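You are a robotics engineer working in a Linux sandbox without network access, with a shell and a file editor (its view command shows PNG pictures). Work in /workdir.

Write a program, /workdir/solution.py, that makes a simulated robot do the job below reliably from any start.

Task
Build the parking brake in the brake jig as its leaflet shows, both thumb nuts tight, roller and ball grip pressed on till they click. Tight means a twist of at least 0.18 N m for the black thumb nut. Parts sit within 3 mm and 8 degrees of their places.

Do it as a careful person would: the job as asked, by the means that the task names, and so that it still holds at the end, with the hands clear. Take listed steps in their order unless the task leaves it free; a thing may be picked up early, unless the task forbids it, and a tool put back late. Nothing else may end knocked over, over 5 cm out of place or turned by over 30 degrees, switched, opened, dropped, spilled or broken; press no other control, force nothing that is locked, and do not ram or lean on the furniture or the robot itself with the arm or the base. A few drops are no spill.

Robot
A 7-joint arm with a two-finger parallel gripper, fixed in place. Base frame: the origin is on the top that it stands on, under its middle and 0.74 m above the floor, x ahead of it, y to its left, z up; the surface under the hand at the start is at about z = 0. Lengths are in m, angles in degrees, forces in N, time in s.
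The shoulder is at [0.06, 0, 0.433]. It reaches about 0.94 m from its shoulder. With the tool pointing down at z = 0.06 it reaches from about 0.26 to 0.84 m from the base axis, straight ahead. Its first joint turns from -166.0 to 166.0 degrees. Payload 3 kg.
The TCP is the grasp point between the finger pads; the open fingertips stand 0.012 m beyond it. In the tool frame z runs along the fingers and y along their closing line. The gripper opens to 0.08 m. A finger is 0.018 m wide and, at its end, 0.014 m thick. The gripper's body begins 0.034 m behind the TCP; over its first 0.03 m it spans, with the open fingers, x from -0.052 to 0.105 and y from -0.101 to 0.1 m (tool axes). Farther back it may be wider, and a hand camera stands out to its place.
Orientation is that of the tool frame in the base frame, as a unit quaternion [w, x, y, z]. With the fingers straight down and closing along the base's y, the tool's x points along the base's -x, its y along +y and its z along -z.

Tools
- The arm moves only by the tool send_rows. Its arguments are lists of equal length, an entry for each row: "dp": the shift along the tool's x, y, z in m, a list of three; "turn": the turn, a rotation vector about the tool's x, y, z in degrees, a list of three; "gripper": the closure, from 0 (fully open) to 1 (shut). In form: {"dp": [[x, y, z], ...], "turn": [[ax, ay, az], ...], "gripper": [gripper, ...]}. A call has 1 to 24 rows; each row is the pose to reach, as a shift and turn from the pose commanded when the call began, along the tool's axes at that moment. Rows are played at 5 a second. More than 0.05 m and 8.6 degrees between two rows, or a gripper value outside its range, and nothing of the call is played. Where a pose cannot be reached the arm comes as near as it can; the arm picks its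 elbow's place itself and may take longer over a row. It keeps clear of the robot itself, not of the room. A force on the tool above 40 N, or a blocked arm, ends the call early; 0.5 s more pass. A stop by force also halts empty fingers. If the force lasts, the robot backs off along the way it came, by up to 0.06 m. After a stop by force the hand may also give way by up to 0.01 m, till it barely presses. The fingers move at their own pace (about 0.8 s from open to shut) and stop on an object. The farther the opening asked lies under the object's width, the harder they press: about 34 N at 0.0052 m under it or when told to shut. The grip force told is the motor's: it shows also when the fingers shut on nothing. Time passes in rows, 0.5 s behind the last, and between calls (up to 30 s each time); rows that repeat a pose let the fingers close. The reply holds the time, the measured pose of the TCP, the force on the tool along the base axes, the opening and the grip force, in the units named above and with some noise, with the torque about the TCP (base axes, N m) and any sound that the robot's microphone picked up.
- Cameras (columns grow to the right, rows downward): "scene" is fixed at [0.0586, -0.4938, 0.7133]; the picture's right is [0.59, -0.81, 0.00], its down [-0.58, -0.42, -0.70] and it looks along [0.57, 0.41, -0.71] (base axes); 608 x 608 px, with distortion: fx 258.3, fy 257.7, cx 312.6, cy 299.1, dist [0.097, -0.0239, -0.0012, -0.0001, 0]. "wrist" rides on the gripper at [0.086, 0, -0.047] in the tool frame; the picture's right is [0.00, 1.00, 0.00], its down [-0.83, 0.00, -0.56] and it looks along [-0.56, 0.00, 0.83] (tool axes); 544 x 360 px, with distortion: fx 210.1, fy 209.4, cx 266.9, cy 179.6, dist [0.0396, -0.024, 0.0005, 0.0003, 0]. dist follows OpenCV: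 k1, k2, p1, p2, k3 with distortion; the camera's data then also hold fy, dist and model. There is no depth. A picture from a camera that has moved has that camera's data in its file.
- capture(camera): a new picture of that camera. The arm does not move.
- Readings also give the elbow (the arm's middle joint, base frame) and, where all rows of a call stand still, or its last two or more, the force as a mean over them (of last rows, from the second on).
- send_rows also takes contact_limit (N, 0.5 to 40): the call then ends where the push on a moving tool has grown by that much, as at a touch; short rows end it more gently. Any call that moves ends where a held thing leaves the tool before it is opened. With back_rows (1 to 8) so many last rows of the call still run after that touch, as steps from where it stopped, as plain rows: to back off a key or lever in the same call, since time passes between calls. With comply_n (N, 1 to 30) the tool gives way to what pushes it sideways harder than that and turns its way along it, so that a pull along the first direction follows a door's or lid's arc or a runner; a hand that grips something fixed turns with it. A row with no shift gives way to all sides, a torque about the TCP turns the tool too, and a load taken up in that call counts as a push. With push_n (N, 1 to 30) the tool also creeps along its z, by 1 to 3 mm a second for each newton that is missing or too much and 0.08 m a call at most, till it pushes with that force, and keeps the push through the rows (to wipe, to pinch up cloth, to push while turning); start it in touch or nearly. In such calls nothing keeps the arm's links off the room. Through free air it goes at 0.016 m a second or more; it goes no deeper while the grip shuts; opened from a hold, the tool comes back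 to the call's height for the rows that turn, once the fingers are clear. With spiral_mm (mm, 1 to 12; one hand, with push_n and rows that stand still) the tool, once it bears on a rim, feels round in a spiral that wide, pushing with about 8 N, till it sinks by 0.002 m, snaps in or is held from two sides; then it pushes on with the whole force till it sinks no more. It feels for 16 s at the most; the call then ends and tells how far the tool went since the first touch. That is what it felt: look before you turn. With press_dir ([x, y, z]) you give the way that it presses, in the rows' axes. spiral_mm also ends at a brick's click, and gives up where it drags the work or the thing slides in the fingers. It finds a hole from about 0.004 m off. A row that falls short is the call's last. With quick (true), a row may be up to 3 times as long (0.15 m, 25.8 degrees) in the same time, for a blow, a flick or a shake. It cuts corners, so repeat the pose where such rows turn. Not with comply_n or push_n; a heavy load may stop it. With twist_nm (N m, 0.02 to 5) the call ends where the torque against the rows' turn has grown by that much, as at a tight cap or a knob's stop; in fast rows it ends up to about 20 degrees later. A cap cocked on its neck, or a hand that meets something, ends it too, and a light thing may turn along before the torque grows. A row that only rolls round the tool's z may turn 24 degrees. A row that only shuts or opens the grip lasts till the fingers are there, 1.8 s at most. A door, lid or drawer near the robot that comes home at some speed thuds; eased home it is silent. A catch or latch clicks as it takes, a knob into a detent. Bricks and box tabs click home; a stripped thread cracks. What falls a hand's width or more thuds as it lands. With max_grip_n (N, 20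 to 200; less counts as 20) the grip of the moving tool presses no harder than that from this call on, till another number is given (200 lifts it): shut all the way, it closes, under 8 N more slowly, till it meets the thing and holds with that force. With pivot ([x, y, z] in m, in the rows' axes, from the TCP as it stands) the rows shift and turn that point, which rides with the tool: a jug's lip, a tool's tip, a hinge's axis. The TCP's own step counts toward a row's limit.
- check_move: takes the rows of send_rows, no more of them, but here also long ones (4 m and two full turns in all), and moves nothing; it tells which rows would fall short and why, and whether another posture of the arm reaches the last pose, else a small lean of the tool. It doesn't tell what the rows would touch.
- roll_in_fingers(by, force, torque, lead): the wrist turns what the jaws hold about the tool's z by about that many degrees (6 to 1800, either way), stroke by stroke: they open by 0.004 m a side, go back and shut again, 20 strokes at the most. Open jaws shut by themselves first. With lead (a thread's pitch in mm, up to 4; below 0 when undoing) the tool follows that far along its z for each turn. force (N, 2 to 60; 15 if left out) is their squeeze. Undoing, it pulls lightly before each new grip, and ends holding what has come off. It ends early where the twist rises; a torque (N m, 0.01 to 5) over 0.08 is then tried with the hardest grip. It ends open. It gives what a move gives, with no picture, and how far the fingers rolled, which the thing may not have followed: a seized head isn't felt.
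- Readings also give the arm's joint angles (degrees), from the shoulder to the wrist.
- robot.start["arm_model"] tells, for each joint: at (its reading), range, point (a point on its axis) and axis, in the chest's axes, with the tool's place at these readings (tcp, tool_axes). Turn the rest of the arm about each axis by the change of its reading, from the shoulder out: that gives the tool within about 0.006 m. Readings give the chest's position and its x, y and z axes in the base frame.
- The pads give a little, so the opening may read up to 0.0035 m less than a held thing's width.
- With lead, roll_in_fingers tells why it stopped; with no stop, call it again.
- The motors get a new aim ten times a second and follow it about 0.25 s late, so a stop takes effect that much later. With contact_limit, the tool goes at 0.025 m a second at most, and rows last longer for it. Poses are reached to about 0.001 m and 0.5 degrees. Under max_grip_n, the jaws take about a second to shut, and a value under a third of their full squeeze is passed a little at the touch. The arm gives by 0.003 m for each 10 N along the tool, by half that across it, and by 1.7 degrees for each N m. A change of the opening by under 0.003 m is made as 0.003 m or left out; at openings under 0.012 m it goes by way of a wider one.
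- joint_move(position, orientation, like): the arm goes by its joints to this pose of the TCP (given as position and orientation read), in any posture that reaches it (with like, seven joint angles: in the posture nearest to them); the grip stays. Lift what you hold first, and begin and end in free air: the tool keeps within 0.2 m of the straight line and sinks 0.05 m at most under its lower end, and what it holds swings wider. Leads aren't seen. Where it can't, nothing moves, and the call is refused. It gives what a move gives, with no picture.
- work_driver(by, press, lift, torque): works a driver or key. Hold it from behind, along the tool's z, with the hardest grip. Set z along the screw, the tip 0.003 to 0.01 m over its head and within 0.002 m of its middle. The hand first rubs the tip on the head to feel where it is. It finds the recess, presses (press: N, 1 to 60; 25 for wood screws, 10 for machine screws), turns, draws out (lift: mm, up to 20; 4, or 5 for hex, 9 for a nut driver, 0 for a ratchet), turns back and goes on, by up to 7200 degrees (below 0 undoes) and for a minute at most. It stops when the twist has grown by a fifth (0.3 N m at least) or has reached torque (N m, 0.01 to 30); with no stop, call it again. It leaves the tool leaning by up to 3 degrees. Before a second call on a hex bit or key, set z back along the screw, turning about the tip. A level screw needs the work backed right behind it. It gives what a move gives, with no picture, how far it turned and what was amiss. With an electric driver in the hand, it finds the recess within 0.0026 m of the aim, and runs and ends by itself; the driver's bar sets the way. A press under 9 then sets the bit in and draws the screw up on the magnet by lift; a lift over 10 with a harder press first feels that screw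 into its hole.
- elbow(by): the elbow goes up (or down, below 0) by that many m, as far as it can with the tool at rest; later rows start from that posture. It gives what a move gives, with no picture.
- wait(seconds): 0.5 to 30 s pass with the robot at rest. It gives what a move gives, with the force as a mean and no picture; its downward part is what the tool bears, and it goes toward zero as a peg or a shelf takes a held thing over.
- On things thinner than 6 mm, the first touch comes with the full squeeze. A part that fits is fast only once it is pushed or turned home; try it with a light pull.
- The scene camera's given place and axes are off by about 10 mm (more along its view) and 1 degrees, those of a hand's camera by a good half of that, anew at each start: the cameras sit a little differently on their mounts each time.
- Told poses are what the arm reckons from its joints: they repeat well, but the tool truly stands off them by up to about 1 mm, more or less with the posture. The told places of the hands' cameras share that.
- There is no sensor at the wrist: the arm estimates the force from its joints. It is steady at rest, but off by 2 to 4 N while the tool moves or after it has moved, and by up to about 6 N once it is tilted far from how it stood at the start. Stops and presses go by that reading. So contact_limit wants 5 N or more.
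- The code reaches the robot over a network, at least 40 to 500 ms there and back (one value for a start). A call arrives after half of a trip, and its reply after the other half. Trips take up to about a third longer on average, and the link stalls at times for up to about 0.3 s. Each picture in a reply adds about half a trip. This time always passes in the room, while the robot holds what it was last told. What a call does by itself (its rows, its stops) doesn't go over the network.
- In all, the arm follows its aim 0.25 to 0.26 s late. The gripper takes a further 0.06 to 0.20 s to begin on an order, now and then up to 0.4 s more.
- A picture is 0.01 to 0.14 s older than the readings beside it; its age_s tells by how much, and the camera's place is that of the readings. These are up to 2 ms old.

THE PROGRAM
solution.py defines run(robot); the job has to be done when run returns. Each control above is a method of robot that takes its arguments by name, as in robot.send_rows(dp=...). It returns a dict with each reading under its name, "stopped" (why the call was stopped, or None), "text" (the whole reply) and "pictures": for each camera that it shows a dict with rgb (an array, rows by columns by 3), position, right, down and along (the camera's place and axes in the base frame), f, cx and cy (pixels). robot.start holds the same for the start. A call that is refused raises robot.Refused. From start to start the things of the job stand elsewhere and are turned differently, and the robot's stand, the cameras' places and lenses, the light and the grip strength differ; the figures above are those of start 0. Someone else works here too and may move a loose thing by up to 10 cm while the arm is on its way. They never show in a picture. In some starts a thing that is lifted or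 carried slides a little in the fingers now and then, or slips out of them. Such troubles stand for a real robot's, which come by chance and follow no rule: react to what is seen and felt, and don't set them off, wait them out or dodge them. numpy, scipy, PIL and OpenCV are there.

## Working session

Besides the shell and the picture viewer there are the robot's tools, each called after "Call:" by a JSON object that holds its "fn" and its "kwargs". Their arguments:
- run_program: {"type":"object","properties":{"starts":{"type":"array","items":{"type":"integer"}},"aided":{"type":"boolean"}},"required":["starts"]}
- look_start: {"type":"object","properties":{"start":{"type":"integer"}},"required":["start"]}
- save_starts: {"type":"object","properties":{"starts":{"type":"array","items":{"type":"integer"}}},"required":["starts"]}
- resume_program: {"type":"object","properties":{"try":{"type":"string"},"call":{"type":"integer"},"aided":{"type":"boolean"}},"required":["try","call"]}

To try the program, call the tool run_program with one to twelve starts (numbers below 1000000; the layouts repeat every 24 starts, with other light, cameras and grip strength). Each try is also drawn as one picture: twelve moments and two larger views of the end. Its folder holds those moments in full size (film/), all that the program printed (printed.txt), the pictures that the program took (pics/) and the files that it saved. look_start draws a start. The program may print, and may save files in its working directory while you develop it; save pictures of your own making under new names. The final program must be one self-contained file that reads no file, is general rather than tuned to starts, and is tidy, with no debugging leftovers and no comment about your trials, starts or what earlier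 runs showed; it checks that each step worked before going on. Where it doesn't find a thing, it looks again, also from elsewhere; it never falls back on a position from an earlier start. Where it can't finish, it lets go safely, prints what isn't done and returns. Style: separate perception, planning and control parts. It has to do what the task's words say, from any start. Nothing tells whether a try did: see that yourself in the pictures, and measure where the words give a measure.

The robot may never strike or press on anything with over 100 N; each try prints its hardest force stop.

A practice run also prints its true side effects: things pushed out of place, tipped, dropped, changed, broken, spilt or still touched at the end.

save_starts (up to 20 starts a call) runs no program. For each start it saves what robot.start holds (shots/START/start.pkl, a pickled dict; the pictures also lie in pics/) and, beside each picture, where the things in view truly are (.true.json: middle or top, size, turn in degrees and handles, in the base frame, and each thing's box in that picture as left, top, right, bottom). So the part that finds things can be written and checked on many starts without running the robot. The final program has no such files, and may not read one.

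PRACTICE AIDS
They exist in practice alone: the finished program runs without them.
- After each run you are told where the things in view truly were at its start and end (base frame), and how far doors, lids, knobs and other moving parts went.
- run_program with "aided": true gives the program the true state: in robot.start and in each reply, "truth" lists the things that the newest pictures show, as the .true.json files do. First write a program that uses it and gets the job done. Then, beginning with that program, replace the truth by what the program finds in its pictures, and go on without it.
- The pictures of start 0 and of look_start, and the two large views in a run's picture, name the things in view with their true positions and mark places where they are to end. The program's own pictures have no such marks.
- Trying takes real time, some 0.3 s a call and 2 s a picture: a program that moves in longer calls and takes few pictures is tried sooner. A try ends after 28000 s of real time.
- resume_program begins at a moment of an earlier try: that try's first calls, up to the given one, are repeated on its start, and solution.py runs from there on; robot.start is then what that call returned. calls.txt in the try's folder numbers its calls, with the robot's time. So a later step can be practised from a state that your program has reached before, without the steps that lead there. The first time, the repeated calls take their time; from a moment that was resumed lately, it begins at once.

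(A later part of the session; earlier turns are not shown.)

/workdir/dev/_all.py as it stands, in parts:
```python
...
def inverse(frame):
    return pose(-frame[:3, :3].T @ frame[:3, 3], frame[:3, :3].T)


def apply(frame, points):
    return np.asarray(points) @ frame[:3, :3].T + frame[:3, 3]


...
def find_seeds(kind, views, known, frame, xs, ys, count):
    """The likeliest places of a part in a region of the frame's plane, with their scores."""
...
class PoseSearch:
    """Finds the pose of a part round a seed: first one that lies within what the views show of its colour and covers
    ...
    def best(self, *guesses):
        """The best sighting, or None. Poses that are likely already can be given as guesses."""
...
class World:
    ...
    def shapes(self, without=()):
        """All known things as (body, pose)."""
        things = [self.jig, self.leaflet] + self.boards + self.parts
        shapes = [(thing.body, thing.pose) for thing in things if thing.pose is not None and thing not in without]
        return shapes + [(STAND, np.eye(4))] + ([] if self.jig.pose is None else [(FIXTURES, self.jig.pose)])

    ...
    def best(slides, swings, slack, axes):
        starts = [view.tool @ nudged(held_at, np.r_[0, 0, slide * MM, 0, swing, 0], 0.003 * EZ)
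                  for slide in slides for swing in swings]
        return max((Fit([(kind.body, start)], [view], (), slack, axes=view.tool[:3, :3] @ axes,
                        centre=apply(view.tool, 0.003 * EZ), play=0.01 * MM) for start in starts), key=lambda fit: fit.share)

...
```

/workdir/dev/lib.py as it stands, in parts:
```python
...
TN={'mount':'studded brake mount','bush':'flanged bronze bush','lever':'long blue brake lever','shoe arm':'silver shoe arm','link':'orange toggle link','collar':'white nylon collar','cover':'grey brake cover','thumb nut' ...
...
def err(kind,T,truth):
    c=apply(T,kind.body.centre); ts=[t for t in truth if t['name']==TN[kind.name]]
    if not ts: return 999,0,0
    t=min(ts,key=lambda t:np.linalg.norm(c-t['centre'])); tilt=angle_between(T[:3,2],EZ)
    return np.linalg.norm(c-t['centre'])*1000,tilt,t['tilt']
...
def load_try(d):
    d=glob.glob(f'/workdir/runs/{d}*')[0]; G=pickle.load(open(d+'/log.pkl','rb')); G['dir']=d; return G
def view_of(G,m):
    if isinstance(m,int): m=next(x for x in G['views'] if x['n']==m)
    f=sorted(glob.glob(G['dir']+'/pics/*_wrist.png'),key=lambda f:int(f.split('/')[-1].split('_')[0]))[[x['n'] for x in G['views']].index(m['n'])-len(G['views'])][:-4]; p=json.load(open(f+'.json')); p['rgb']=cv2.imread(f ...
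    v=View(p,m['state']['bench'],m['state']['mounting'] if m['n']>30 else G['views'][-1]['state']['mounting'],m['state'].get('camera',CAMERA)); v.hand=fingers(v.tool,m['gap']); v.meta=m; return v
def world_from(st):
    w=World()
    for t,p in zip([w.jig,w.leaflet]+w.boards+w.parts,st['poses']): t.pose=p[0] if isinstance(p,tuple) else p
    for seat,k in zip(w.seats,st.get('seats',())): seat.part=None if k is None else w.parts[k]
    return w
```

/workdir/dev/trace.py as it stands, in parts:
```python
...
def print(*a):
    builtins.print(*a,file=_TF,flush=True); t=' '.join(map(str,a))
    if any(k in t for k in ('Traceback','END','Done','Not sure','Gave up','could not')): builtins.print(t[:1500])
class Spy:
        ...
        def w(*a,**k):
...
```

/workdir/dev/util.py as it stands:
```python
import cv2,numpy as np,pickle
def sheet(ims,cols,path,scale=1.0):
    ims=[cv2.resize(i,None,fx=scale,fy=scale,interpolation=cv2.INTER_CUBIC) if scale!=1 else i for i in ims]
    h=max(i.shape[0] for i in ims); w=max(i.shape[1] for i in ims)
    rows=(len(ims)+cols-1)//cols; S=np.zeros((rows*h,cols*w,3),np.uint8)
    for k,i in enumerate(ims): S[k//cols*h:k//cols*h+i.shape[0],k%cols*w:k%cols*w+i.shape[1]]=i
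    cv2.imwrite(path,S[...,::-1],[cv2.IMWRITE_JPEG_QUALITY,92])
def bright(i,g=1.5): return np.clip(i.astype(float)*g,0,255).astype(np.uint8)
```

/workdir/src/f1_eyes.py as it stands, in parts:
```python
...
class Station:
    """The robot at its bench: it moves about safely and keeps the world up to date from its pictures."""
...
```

```bash
cd /workdir; for d in runs/027_*; do echo "== $d"; grep -n "Trying again\|Gave\|!!\|SWUNG\|MISSED\|NO GRIP\|PINCH\|passed its limit\|blocked\|slide_on False" $d/trace.txt | cut -c1-170; done; grep -h "built thumb nut" runs/027_*/trace.txt | sed 's/.*err//' | tr -d '[]' | awk '{printf "%s ", $3}'; grep -h roll_in_fingers runs/02[67]_*/trace.txt | sed 's/.*fingers {\(.*\)} p.*rolled/\1 rolled/' | cut -c1-130 | sort | uniq -c
```

```text
== runs/027_start112
178:    grip PINCH lean 6 ways 1 1 w 58.5 cost 7.1 q[-43.  28.  30. 171.  51. -16.  67.]
180:Trying again: the grip on the cover missed.
206:Trying again: there is no place to put the thumb nut down.
== runs/027_start114
92:Trying again: the grip on the lever missed.
== runs/027_start116
60:Trying again: the grip on the bush missed.
70:    #315 in hand share 0.26 SWUNG moved [-2.67 -0.43 -0.65] rv[  0.  -22.1  -0. ] gap 19.1
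107:Trying again: the shoe arm has moved.
171:!! #586 refused joint_move it found no way there; nothing moved from [-19.3, 26.4, 18.5, 160.5, 107.4, -18.7, -127.4] to [-24.  19.  14. 160.  59.   1. -59.]
274:    #1013 in hand share 0.35 SWUNG moved [-0.84 -0.09  4.19] rv[ 0.   9.3 -0. ] gap 21.1
== runs/027_start117
20:Trying again: the grip on the bush missed.
22:    MISSED bush score 0.00/0.00  err[  0.85 -59.78  -0.12] tilt 0/0
163:Trying again: a part slipped out of the fingers.
== runs/027_start118
187:Trying again: the grip on the thumb nut missed.
190:    MISSED thumb nut score 0.00/0.00  err[-48.88  48.72  -0.39] tilt 0/0
== runs/027_start139
14:    MISSED shoe arm score 0.06/0.01  
74:    grip PINCH lean 21 ways 1 1 w 5.5 cost 7.7 q[ 58.  39.  -4. 115.  -7.  46.  -2.]
76:    #321 in hand share 0.12 SWUNG moved [ 2.05 -0.74 -9.7 ] rv[ 1.  19.3  1.6] gap 5.0
79:    #325 in hand share 0.38 SWUNG moved [-0.54  3.32 -2.38] rv[-1.1 12.3  0.5] gap 5.0
135:    #534 in hand share 0.41 SWUNG moved [ 2.68 -2.4   3.04] rv[ 1.4 21.4 -0.2] gap 16.7
137:    #538 in hand share 0.63 SWUNG moved [-3.29  2.21 -2.68] rv[ -1.  -20.4   0.2] gap 16.7
== runs/027_start151
0.69 0.68 0.65 0.64 0.7 0.66 0.84 0.76 0.66 0.64 0.71 0.66 0.62 0.55       1 'by': 300, 'torque': 0.3, 'force': 60 rolled: 11.0 / strokes: 2 / stopped: the twist at the wrist rose to the torque asked for
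     10 'by': 300, 'torque': 0.3, 'force': 60 rolled: 12.0 / strokes: 2 / stopped: the twist at the wrist rose to the torque asked for
      1 'by': 300, 'torque': 0.3, 'force': 60 rolled: 151.0 / strokes: 6 / stopped: the twist at the wrist rose to the torque asked for
      4 'by': 300, 'torque': 0.3, 'force': 60 rolled: 2.0 / strokes: 2 / stopped: the twist at the wrist rose to the torque asked for
      1 'by': 300, 'torque': 0.3, 'force': 60 rolled: 22.0 / strokes: 2 / stopped: the twist at the wrist rose to the torque asked for
      2 'by': 300, 'torque': 0.3, 'force': 60 rolled: 27.0 / strokes: 2 / stopped: the twist at the wrist rose to the torque asked for
      1 'by': 300, 'torque': 0.3, 'force': 60 rolled: 28.0 / strokes: 2 / stopped: the twist at the wrist rose to the torque asked for
      1 'by': 300, 'torque': 0.3, 'force': 60 rolled: 300.0 / strokes: 3
      1 'by': 300, 'torque': 0.3, 'force': 60 rolled: 38.0 / strokes: 2 / stopped: the twist at the wrist rose to the torque asked for
      2 'by': 300, 'torque': 0.3, 'force': 60 rolled: 39.0 / strokes: 2 / stopped: the twist at the wrist rose to the torque asked for
      2 'by': 300, 'torque': 0.3, 'force': 60 rolled: 40.0 / strokes: 2 / stopped: the twist at the wrist rose to the torque asked for
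      1 'by': 300, 'torque': 0.3, 'force': 60 rolled: 49.0 / strokes: 2 / stopped: the twist at the wrist rose to the torque asked for
      1 'by': 300, 'torque': 0.3, 'force': 60 rolled: 59.0 / strokes: 2 / stopped: the twist at the wrist rose to the torque asked for
      1 'by': 300, 'torque': 0.3, 'force': 60 rolled: 90.0 / strokes: 3 / stopped: the twist at the wrist rose to the torque asked for
```

```bash
cd /workdir && grep -l "rolled: 300" runs/02[67]_*/trace.txt; f=$(grep -l "rolled: 300" runs/02[67]_*/trace.txt); n=$(grep -n "rolled: 300" $f | cut -d: -f1); sed -n $((n-16)),$((n+5))p $f | cut -c1-150; echo; sed -n 172,235p runs/027_start112/trace.txt | cut -c1-170
```

```text
runs/027_start112/trace.txt
  #709 t1456 cpu193 put_on thumb nut
    #712 in hand share 0.35 moved [-0.02  0.06  0.08] rv[ 0. -0. -0.] gap 24.9
      view off [0.26 0.06 0.2 ] rv[-0.17 -0.06  0.08] mount[-0.45  0.59]-0.3 lever[-0.35 -0.24]-0.4 shoe [-0.05 -0.16]-0.5
    #715 in hand share 0.28 moved [-0.01 -0.02  0.03] rv[ 0. -0.  0.] gap 24.9
      view off [ 0.26 -0.04  0.33] rv[-0.06 -0.01  0.07] mount[-0.44  0.36]-0.1 lever[-0.35 -0.2 ]-0.3 shoe [ 0.06 -0.2 ]-0.6
    #717 send_rows {'contact_limit': 7} p[290.6 188.3  76. ] F[ 0.6  0.  -4. ] M[0.01 0.03 0.25] gap24.9 turn: [250.0, -230.0] / stopped in row 7: tou
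    slide_on True off [-0.13  0.1   6.97] F[ 0.6  0.  -4. ]
  #717 t1470 cpu194 screw_on 
    #782 send_rows {'twist_nm': 0.25} p[291.1 187.9  69.6] F[0.8 1.4 0.3] M[-0.09  0.12  0.32] gap24.9 turn: [290.0, -190.0] / stopped in row 4: the t
    #794 send_rows {'twist_nm': 0.25} p[291.1 187.9  68.5] F[ 1.3 -0.7  1.2] M[-0.03  0.19  0.16] gap24.9 turn: [260.0, -220.0] / stopped in row 8: th
    #798 send_rows {'twist_nm': 0.25} p[290.1 188.6  68.5] F[-0.1 -0.1 -0.4] M[-0.08  0.18  0.23] gap24.9 turn: [290.0, -190.0] / stopped in row 4: th
    #802 send_rows {'twist_nm': 0.25} p[290.6 187.9  68.4] F[-2.4 -1.7  0. ] M[0.02 0.04 0.22] gap25.1 turn: [280.0, -190.0] / stopped in row 5: the t
    #806 send_rows {'twist_nm': 0.25} p[290.6 189.   68.3] F[-2.  -2.4  0.4] M[-0.08  0.27  0.12] gap25.3 turn: [250.0, -230.0] / stopped in row 10: t
    #810 send_rows {'twist_nm': 0.25} p[291.1 188.5  68.5] F[-2.8 -1.4  0.5] M[-0.12  0.1   0.3 ] gap25.3 turn: [300.0, -180.0] / stopped in row 3: th
    #814 send_rows {'twist_nm': 0.25} p[290.7 188.3  68.4] F[-2.9 -0.8  0.7] M[-0.03  0.    0.19] gap25.3 turn: [270.0, -200.0] / stopped in row 6: th
    #818 send_rows {'twist_nm': 0.25} p[291.7 188.3  68.5] F[-0.7 -1.1  0.3] M[-0.1   0.16  0.21] gap24.9 turn: [280.0, -190.0] / stopped in row 4: th
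    #822 roll_in_fingers {'by': 300, 'torque': 0.3, 'force': 60} p[291.6 189.2  70.3] F[ 0.3 -1.7 -0.7] M[0.11 0.09 0.17] gap38.7 mean force: [0.41, -
    #823 roll_in_fingers {'by': 300, 'torque': 0.3, 'force': 60} p[291.3 190.1  70.9] F[-0.9 -0.3  0.6] M[-0.28  0.06  0.09] gap38.7 mean force: [-0.9
      view off [0.24 0.32 0.62] rv[ 0.08 -0.25 -0.  ] mount[-0.97  1.19]-2.3 lever[-0.11 -0.35]-0.6 shoe [-0.89 -0.49]-0.5
    built thumb nut [0. 0. 0.] rv[0. 0. 0.] err[-0.41 -0.11  0.69] tilt 0/0
#833 t1774 cpu195 build_in thumb nut
    saw thumb nut score 0.44/0.19 [189.  34.  18.] err[-0.78 -0.57 -0.35] tilt 0/0

      view off [ 0.25 -0.27  0.86] rv[-0.27  0.02  0.11] mount[-0.18  0.88]-0.6 lever[-0.35 -0.53]-0.5 shoe [-0.01 -0.14]-0.2
      sits collar True share 0.51 shown 1.5 [-0.01 -0.02 -0.54] rv[0. 0. 0.]
    built collar [0. 0. 0.] rv[ 0.  0. -0.] err[-0.26 -0.9   0.38] tilt 0/0
#590 t1189 cpu152 build_in cover
    saw cover score 0.78/0.57 [257. -30.  21.] err[-0.84 -0.11 -0.15] tilt 0/0
  #599 t1207 cpu152 take cover cover
    grip PINCH lean 6 ways 1 1 w 58.5 cost 7.1 q[-43.  28.  30. 171.  51. -16.  67.]
    sight [-0.05  0.14  0.05] err[-0.89  0.03 -0.1 ] tilt 0/0
Trying again: the grip on the cover missed.
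#609 t1236 cpu157 recover 
#611 t1240 cpu157 build_in cover
    saw cover score 0.70/0.49 [268. -30.  21.] err[-0.55 -0.23 -0.15] tilt 0/0
  #621 t1262 cpu158 take cover cover
    grip lean 20 ways 1 1 w 42.0 cost 4.4 q[ 22.  30.  -9. 170.  59. -10. -99.]
    sight [ 0.77  0.75 -0.05] err[ 0.23  0.52 -0.2 ] tilt 0/0
    #632 in hand share 0.49 moved [-0.02  0.37  0.12] rv[-0.  -0.1  0.1] gap 40.9
  #632 t1284 cpu159 put_on cover
    #636 in hand share 0.50 moved [ 0.02 -0.07  0.2 ] rv[ 0.2 -0.1 -0.3] gap 40.9
      view off [0.34 0.49 0.21] rv[ 0.01 -0.11  0.14] mount[-0.5   1.04]-0.9 lever[-0.35 -0.52]-0.5 shoe [-0.01  0.26]-0.7
    #639 in hand share 0.56 moved [ 0.03 -0.12  0.02] rv[ 0.1  0.  -0.1] gap 40.9
      view off [0.2  0.34 0.05] rv[-0.08 -0.09  0.14] mount[-0.69  1.29]-1.1 lever[-0.35 -0.41]-0.6 shoe [0.11 0.42]-0.9
    #641 send_rows {'contact_limit': 7} p[283.  160.8  61. ] F[-1.6 -0.8  1.7] M[-0.03 -0.18  0.17] gap40.9 turn: [210.0, -220.0] / stopped in row 15: touch's line, as fa
    slide_on True off [-0.04  0.07 -0.74] F[-1.6 -0.8  1.7]
      view off [0.26 0.09 0.51] rv[-0.1  -0.12  0.11] mount[-0.44  0.97]-0.8 lever[-0.35 -0.23]-0.3 shoe [-0.02  0.13]-0.6
      sits cover True share 0.74 shown 2.7 [-0.1   0.5  -0.66] rv[ 0.4 -0.  -0.6]
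    built cover [-0.17  0.59  0.  ] rv[ 0.   0.  -0.6] err[-0.72 -0.28 -0.11] tilt 0/0
#651 t1315 cpu160 build_in thumb nut
    saw thumb nut score 0.55/0.18 [266.  91.  18.] err[-1.04 -0.61 -0.35] tilt 0/0
  #663 t1335 cpu161 take thumb nut thumb nut
    grip lean 40 ways 1 1 w 25.6 cost 8.9 q[ 71.  63. -48. 165.  -9. -25. -66.]
    sight [ 0.51  0.39 -0.03] err[-0.53 -0.23 -0.38] tilt 0/0
    #675 in hand share 0.52 moved [-0.03 -0.11 -0.08] rv[-0. -0. -0.] gap 24.6
  #675 t1360 cpu163 put_on thumb nut
  #675 t1360 cpu163 put_aside 
Trying again: there is no place to put the thumb nut down.
#675 t1360 cpu191 recover 
#677 t1393 cpu191 build_in thumb nut
  #677 t1393 cpu191 put_on thumb nut
  #677 t1393 cpu191 put_aside 
    #683 in hand share 0.49 moved [-0.04  0.08  0.08] rv[0. 0. 0.] gap 24.6
    #685 send_rows {'contact_limit': 7} p[ 96.8 611.7  17.7] F[-0.4 -1.6  0.9] M[-0.11 -0.06 -0.07] gap24.6 turn: [90.0, -270.0] / stopped in row 10: touch's line, as far
#687 t1415 cpu192 build_in thumb nut
    saw thumb nut score 0.73/0.69 [-430. -191.    7.] err[-0.71  0.11 -0.35] tilt 0/0
  #698 t1435 cpu192 take thumb nut thumb nut
    grip lean 0 ways 1 1 w 25.6 cost 0.5 q[ 81.  49.   2. 100.  -2.  31.  49.]
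    sight [ 0.16 -0.02 -0.07] err[-0.56  0.09 -0.42] tilt 0/0
    #709 in hand share 0.61 moved [-0.03  0.06 -0.59] rv[ 0. -0.  0.] gap 24.9
  #709 t1456 cpu193 put_on thumb nut
    #712 in hand share 0.35 moved [-0.02  0.06  0.08] rv[ 0. -0. -0.] gap 24.9
      view off [0.26 0.06 0.2 ] rv[-0.17 -0.06  0.08] mount[-0.45  0.59]-0.3 lever[-0.35 -0.24]-0.4 shoe [-0.05 -0.16]-0.5
    #715 in hand share 0.28 moved [-0.01 -0.02  0.03] rv[ 0. -0.  0.] gap 24.9
      view off [ 0.26 -0.04  0.33] rv[-0.06 -0.01  0.07] mount[-0.44  0.36]-0.1 lever[-0.35 -0.2 ]-0.3 shoe [ 0.06 -0.2 ]-0.6
    #717 send_rows {'contact_limit': 7} p[290.6 188.3  76. ] F[ 0.6  0.  -4. ] M[0.01 0.03 0.25] gap24.9 turn: [250.0, -230.0] / stopped in row 7: touch's line, as far al
    slide_on True off [-0.13  0.1   6.97] F[ 0.6  0.  -4. ]
  #717 t1470 cpu194 screw_on 
    #782 send_rows {'twist_nm': 0.25} p[291.1 187.9  69.6] F[0.8 1.4 0.3] M[-0.09  0.12  0.32] gap24.9 turn: [290.0, -190.0] / stopped in row 4: the torque grew by the am
    #794 send_rows {'twist_nm': 0.25} p[291.1 187.9  68.5] F[ 1.3 -0.7  1.2] M[-0.03  0.19  0.16] gap24.9 turn: [260.0, -220.0] / stopped in row 8: the torque grew by the
    #798 send_rows {'twist_nm': 0.25} p[290.1 188.6  68.5] F[-0.1 -0.1 -0.4] M[-0.08  0.18  0.23] gap24.9 turn: [290.0, -190.0] / stopped in row 4: the torque grew by the
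    #802 send_rows {'twist_nm': 0.25} p[290.6 187.9  68.4] F[-2.4 -1.7  0. ] M[0.02 0.04 0.22] gap25.1 turn: [280.0, -190.0] / stopped in row 5: the torque grew by the am
    #806 send_rows {'twist_nm': 0.25} p[290.6 189.   68.3] F[-2.  -2.4  0.4] M[-0.08  0.27  0.12] gap25.3 turn: [250.0, -230.0] / stopped in row 10: the torque grew by th
    #810 send_rows {'twist_nm': 0.25} p[291.1 188.5  68.5] F[-2.8 -1.4  0.5] M[-0.12  0.1   0.3 ] gap25.3 turn: [300.0, -180.0] / stopped in row 3: the torque grew by the
    #814 send_rows {'twist_nm': 0.25} p[290.7 188.3  68.4] F[-2.9 -0.8  0.7] M[-0.03  0.    0.19] gap25.3 turn: [270.0, -200.0] / stopped in row 6: the torque grew by the
    #818 send_rows {'twist_nm': 0.25} p[291.7 188.3  68.5] F[-0.7 -1.1  0.3] M[-0.1   0.16  0.21] gap24.9 turn: [280.0, -190.0] / stopped in row 4: the torque grew by the
    #822 roll_in_fingers {'by': 300, 'torque': 0.3, 'force': 60} p[291.6 189.2  70.3] F[ 0.3 -1.7 -0.7] M[0.11 0.09 0.17] gap38.7 mean force: [0.41, -1.77, -0.73] / finge
```

```bash
cd /workdir && sed -n 10,20p runs/027_start139/trace.txt | cut -c1-170;  sed -n 66,100p runs/027_start139/trace.txt | cut -c1-170; sed -n 128,145p runs/027_start139/trace.txt | cut -c1-170; sed -n 205,296p src/d3_grips.py
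```

```text
    saw mount score 0.66/0.50 [   0. -150.   25.] err[ 0.09  0.04 -0.1 ] tilt 0/0
    saw roller score 0.71/0.52 [ 28. 168.  11.] err[ 0.07  0.01 -0.16] tilt 90/90
    saw thumb nut score 0.81/0.60 [-143.  191.    8.] err[-0.09 -0.48 -0.35] tilt 0/0
    saw thumb nut score 0.45/0.29 [-37. -37.  22.] err[-0.3  -0.76 -0.35] tilt 0/0
    MISSED shoe arm score 0.06/0.01  
#156 t360 cpu108 build_in mount
    saw thumb nut score 0.41/0.24 [-37. -37.  22.] err[-0.36 -0.77 -0.35] tilt 0/0
  #166 t381 cpu109 take thumb nut
    grip lean 0 ways 1 1 w 25.6 cost 6.1 q[ 33.  29.   1. 142.  -2.   9. -51.]
    sight [ 0.07  0.57 -0.08] err[-0.3  -0.21 -0.43] tilt 0/0
    #177 in hand share 0.46 moved [-0.    0.05 -0.38] rv[-0. -0.  0.] gap 24.7
    #293 send_rows {'contact_limit': 7} p[518.9 238.9  39.2] F[-0.2  1.3  1.3] M[-0.15  0.06  0.18] gap11.3 turn: [60.0, -360.0] / stopped in row 8: touch's line, as far 
    slide_on True off [ 0.39 -0.15 -0.96] F[-0.2  1.3  1.3]
      view off [0.1  0.01 0.27] rv[ 0.08 -0.05  0.  ] mount[0.71 0.68]-0.0
      sits bush True share 0.59 shown 1.5 [-0.02  0.01  0.37] rv[0. 0. 0.]
    built bush [0. 0. 0.] rv[0. 0. 0.] err[-0.26 -0.11 -0.19] tilt 0/0
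#300 t626 cpu117 build_in lever
    saw lever score 0.60/0.57 [-171.  141.   16.] err[ 0.14 -0.18 -0.07] tilt 38/37
  #310 t645 cpu118 take lever lever
    grip PINCH lean 21 ways 1 1 w 5.5 cost 7.7 q[ 58.  39.  -4. 115.  -7.  46.  -2.]
    sight [-0.37  0.14 -0.02] err[-0.22 -0.04 -0.09] tilt 38/37
    #321 in hand share 0.12 SWUNG moved [ 2.05 -0.74 -9.7 ] rv[ 1.  19.3  1.6] gap 5.0
  #321 t670 cpu122 put_on lever
  #321 t670 cpu122 put_aside 
    #325 in hand share 0.38 SWUNG moved [-0.54  3.32 -2.38] rv[-1.1 12.3  0.5] gap 5.0
#330 t690 cpu122 build_in lever
    saw lever score 0.50/0.50 [ 172. -338.   12.] err[-0.37 -0.33  0.  ] tilt 0/0
  #339 t704 cpu124 take lever lever
    grip lean 0 ways 1 1 w 18.0 cost 0.4 q[-13.  45.  -0. 109.   1.  26.  61.]
    sight [0.7  0.2  0.06] err[ 0.33 -0.13  0.06] tilt 0/0
    #350 in hand share 0.55 moved [ 0.03 -0.03 -0.35] rv[-0.2 -0.   0.2] gap 17.3
  #350 t726 cpu125 put_on lever
    #354 in hand share 0.63 moved [0.1  0.09 0.05] rv[0.4 0.  0. ] gap 17.3
      view off [0.1  0.32 0.47] rv[ 0.15  0.18 -0.07] mount[0.7 0.8]-0.1
    #357 in hand share 0.64 moved [ 0.08  0.04 -0.05] rv[ 0.2  0.  -0.1] gap 17.3
      view off [0.26 0.07 0.19] rv[ 0.03  0.14 -0.03] mount[0.79 0.64]-0.1
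    slide_on True off [ 0.29  0.36 -0.21] F[-0.8 -3.1  4.9]
      view off [0.18 0.21 0.55] rv[-0.05  0.19 -0.03] mount[0.78 0.78]-0.4
      sits lever True share 0.66 shown 2.9 [0.25 0.62 0.01] rv[ 0.4 -0.1  0. ]
    built lever [ 0.21  0.54 -0.  ] rv[ 0. -0.  0.] err[ 0.31 -0.55  0.06] tilt 0/0
#371 t766 cpu126 build_in shoe arm
  #371 t766 cpu126 find_again shoe arm
    saw shoe arm score 0.58/0.32 [-170.   25.   37.] err[ 0.43 -0.56 -0.02] tilt 5/5
    saw shoe arm score 0.58/0.33 [-170.   25.   37.] err[ 0.39 -0.4  -0.11] tilt 5/5
  #439 t884 cpu135 take shoe arm shoe arm
    grip lean 5 ways 1 1 w 18.0 cost 0.7 q[  37.   26.    7.  157.   -4.    2. -139.]
#510 t1010 cpu141 build_in collar
    saw collar score 0.55/0.39 [140. -93.  23.] err[-0.11 -0.59 -0.65] tilt 0/0
  #519 t1025 cpu141 take collar collar
    grip lean 0 ways 1 1 w 17.8 cost 0.2 q[ 11.  43.  -0. 110.   0.  27.  38.]
    sight [0.12 0.54 0.02] err[ 0.01 -0.05 -0.63] tilt 0/0
    #530 in hand share 0.62 moved [-0.02  0.04 -0.19] rv[-0.  0.  0.] gap 16.7
  #530 t1049 cpu145 put_on collar
    #534 in hand share 0.41 SWUNG moved [ 2.68 -2.4   3.04] rv[ 1.4 21.4 -0.2] gap 16.7
  #534 t1053 cpu145 put_aside 
    #538 in hand share 0.63 SWUNG moved [-3.29  2.21 -2.68] rv[ -1.  -20.4   0.2] gap 16.7
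#543 t1072 cpu146 build_in collar
    saw collar score 0.84/0.79 [ 143. -269.    5.] err[-0.42 -0.71 -0.65] tilt 0/0
  #552 t1084 cpu147 take collar collar
    grip lean 0 ways 1 1 w 17.8 cost 0.3 q[  1.  41.   1. 119.  -2.  20. -72.]
    sight [ 0.   -0.06  0.04] err[-0.42 -0.77 -0.61] tilt 0/0
    #563 in hand share 0.59 moved [-0.02  0.08 -0.33] rv[ 0. -0.  0.] gap 16.9
  #563 t1109 cpu148 put_on collar
    #567 in hand share 0.28 moved [-0.    0.06  0.09] rv[0. 0. 0.] gap 16.9
        grips = self.grips[part.name]
        tools = part.kind.likenesses(part.pose)[:, None] @ grips.frames
        wanted = (lean_of(tools) < 62) & (np.abs(tools[..., 2, 1]) < 0.45) & (tools[..., 2, 3] > 0.008)
        index, tools = np.nonzero(wanted)[1], tools[wanted]
        costs, postures = self.rate(room, tools, np.minimum(grips.widths[index] + spare, 0.08))
        index, tools, postures, costs = (array[costs < np.inf] for array in (index, tools, postures, costs))
        if len(index):
            used, same = np.unique(index, return_inverse=True)
            onward = 6 + self.set_downs(part.body, grips.frames[used], grips.widths[used].max())[0]
            if seat:
                direct = self.seatings(Room(world.shapes([part])), part.kind, seat, grips.frames[used], grips.widths[used])
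                onward = np.minimum(onward, [cost for cost, *_ in direct])
            costs += grips.costs[index] + onward[same]
        return tools, grips.widths[index], postures, costs

    def pinches(self, room, part, spare):
        """The same for mere pinches, which are bred from random ones."""
        def rate(centres, rotations):
            tools, widths, costs = pinched(part, poses(centres, rotations))
            sound = (costs < np.inf) & (lean_of(tools) < 65)
            tools, gaps, rates = tools[sound], widths[sound] + spare, np.full(len(centres), -np.inf)
            lack = np.maximum(self.SNUG - room.for_hand(tools, gaps), 0)
            here = 25 + 2 * lack / MM
            here[lack == 0] = np.minimum(self.rate(room, tools[lack == 0], gaps[lack == 0])[0], 25)
            rates[sound] = -costs[sound] - here
            return rates

        random, tries = self.random, 15000
        leans, spins = random.normal(size=(tries, 3)) * (0.45, 0.45, 0), np.outer(random.uniform(0, 2 * np.pi, tries), EZ)
        rotations = (Rotation.from_rotvec(leans) * Rotation.from_rotvec(spins)).as_matrix() @ DOWN
        on_pad = random.uniform((-7, 0, 3), (7, 0, 10.5), (tries, 3)) * MM
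        centres = apply(part.pose, random.choice(part.kind.faces[0], tries)) - np.einsum('nij,nj->ni', rotations, on_pad)
        found = climb(rate, centres, rotations, (3 * MM,) * 3 + (0.15,) * 3, 8, 1500, kept=30)
        tools, widths, costs = pinched(part, np.array([tool for _, tool in found]))
        here, postures = self.rate(room, tools, widths + spare)
        return tools, widths, postures, costs + here + self.set_downs(part.body, inverse(part.pose) @ tools, widths.max())[0] / 3

    def taking(self, world, part, seat, joints):
        """The best way to take a part, for its seat if it can go straight there; or None."""
        room, others = Room(world.shapes()), Room(world.shapes([part]))
        for spare, pinch in ((9 * MM, False), (5 * MM, False), (6 * MM, True), (3 * MM, True)):
            tools, widths, postures, costs = (self.pinches(room, part, spare) if pinch else
                                              self.proper_grips(world, room, part, seat, spare))
            costs = costs + 0.2 * self.pilot.travel(postures, joints)
            for _ in range(15):
                if not np.any(costs < np.inf):
                    break
                k = costs.argmin()
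                ways, gap = self.ways_out(tools[k]), min(widths[k] + spare, 0.08)
                reach = self.reach(room, tools[k], gap, postures[k], ways)
                out = reach and self.reach(others, tools[k], widths[k], postures[k], ways,
                                           (part.kind, inverse(tools[k]) @ part.pose))
                if out and self.pilot.route(room, joints, self.overlook(room, reach).joints, gap):
                    reach.cost = costs[k]
                    return Taking(reach, out.way, widths[k], pinch)
                costs += 6 * likeness_of(tools, tools[k])
                costs[k] = np.inf
        return None

    def seating(self, room, part, seat, held_at, width):
        """The way to put the held part on its seat, and the height above it at which to let go."""
        cost, tool, joints, short = self.seatings(room, part.kind, seat, inverse(held_at)[None], np.array([width]))[0]
        if cost == np.inf:
            return None, 0
        ways = [[shifted(tool, (seat.entry + rise - short) * EZ)] for rise in (0.02, 0.03, 0.045, 0.012)]
        reaches = (self.reach(room, tool, width + self.LET_GO, joints, ways, berth=berth) for berth in (self.OPEN, 0))
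        return next(filter(None, reaches), None), short

    def parking(self, room, part, held_at, width, spots, joints):
        """The way to put the held part down on one of the spots of bare bench. One that won't stand upright there
        points to where the hand can lean over its top, to stand it up next time."""
        options = [self.set_downs(part.body, flip @ inverse(held_at)[None], width) for flip in part.kind.flips]
        tool = min(options, key=lambda option: option[0][0])[1][0]
        frame, spins = tool @ held_at, np.array([flat_pose(0, 0, 0, yaw) for yaw in range(0, 360, 30)])
        tool = shifted(tool, -apply(frame, part.body.centre) * (1, 1, 0))
        lying = 12 < angle_between(frame[:3, 2], EZ) < 168
        leaning = pose(0.02 * EZ, turn(EZ, np.degrees(np.arctan2(frame[1, 2], frame[0, 2]))) @ turn(EY, 50) @ DOWN)
        spare = room.tree.query(spots)[0] - part.body.radius
        bearing = np.abs(np.linalg.norm(spots[:, :2], axis=1) - 0.5)
        worth = 5 * ramp(spare, 0.13, 0.01) + (bearing / 0.12) ** 2 + 2 * np.linalg.norm(spots - part.centre, axis=1)
        chosen = np.argsort(worth + 100 * (spare < 0.01))[:75:3]
        places = (np.array([pose(spot) for spot in spots[chosen]])[:, None] @ spins).reshape(-1, 4, 4)
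        tools = places @ tool
        costs, postures = self.rate(room, tools, width + self.LET_GO)
        costs += 0.5 * self.pilot.travel(postures, joints) + np.repeat(worth[chosen], len(spins))
        if lying:
            costs += 1.5 * np.minimum(self.rate(room, places @ leaning, 0.04)[0], 8)
        for k in np.argsort(costs)[:np.sum(costs < np.inf)][:60]:
            reach = self.reach(room, tools[k], width + self.LET_GO, postures[k], self.ways_out(tools[k]))
            if reach and self.pilot.route(room, joints, reach.joints, width, (part.body, held_at)):
                return reach
        return None
```

```bash
cd /workdir/dev && cat > t54.py <<'E'
from lib import *
d,k=sys.argv[1],int(sys.argv[2])
G=load_try(d); V=[m for m in G['views'] if m['tags'] and m['tags'][0].startswith('take_stock')]
st=G['states'][min(k for k in G['states'] if k>20)]; w=world_from(st)
for m in V: m['state']['mounting']=st['mounting']
views=[view_of(G,m) for m in V][1:]; tr=[t for m in V for t in m['truth']]
p=w.parts[k]; known=w.shapes(w.parts[k:]); J=inverse(w.jig.pose)
print([ (apply(J,np.array(t['centre']))*1e3).round() for t in tr if t['name']==TN[p.name]][:1], len(views))
n=max(20,sum(m['state']['poses'][4+k-1] is None for m in V)-1)
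for vs in (views[:n],views):
  for sc,s in find_seeds(p.kind,vs,known,w.jig.pose,*Station.BENCH,6):
    S=PoseSearch(p.kind,vs,known,s); b=S.best()
    print(len(vs),round(sc,2),(apply(J,s)*1e3).round(), b and ('%.2f/%.2f worth %.2f'%(b.score,b.merit,b.worth),np.round(err(p.kind,b.pose,tr))),[v.meta['n'] for v in S.views],flush=True)
E
OMP_NUM_THREADS=1 python3 t54.py 027_start139 12
```

```text
[array([-170.,   26.,   37.])] 47
43 0.7 [-444. -400.   36.] ('0.08/0.03 worth 0.08', array([516.,   5.,   5.])) [77, 74]
43 0.32 [-495. -400.   12.] None [74]
43 0.31 [  12. -172.   36.] ('0.03/0.02 worth 0.10', array([239.,  21.,   5.])) [123, 126, 20, 58, 9]
43 0.28 [-153.   26.   20.] ('0.52/0.31 worth 0.78', array([1., 6., 5.])) [97, 93, 31, 49, 143]
43 0.22 [-203.   22.   28.] ('0.54/0.34 worth 0.79', array([1., 6., 5.])) [93, 97, 31, 49, 111]
43 0.19 [-355. -400.    5.] ('-0.00/0.00 worth 0.00', array([473.,  26.,   5.])) [55, 114, 117, 123, 74]
47 0.3 [-457. -400.   36.] ('0.05/0.01 worth 0.08', array([491.,  30.,   5.])) [147, 150, 153, 77, 74]
47 0.29 [  12. -172.   36.] ('0.04/0.02 worth 0.09', array([263., 155.,   5.])) [123, 126, 156, 58, 13]
47 0.28 [-153.   26.   20.] ('0.52/0.31 worth 0.78', array([1., 6., 5.])) [97, 93, 31, 49, 143]
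47 0.22 [-203.   22.   28.] ('0.54/0.34 worth 0.79', array([1., 6., 5.])) [93, 97, 31, 49, 111]
47 0.14 [-419. -370.   36.] ('0.07/0.02 worth 0.13', array([498.,  62.,   5.])) [147, 150, 153, 77, 74]
47 0.13 [ 383. -400.   36.] ('0.15/0.04 worth 0.18', array([757., 156.,   5.])) [84, 126, 61, 13, 58]
```

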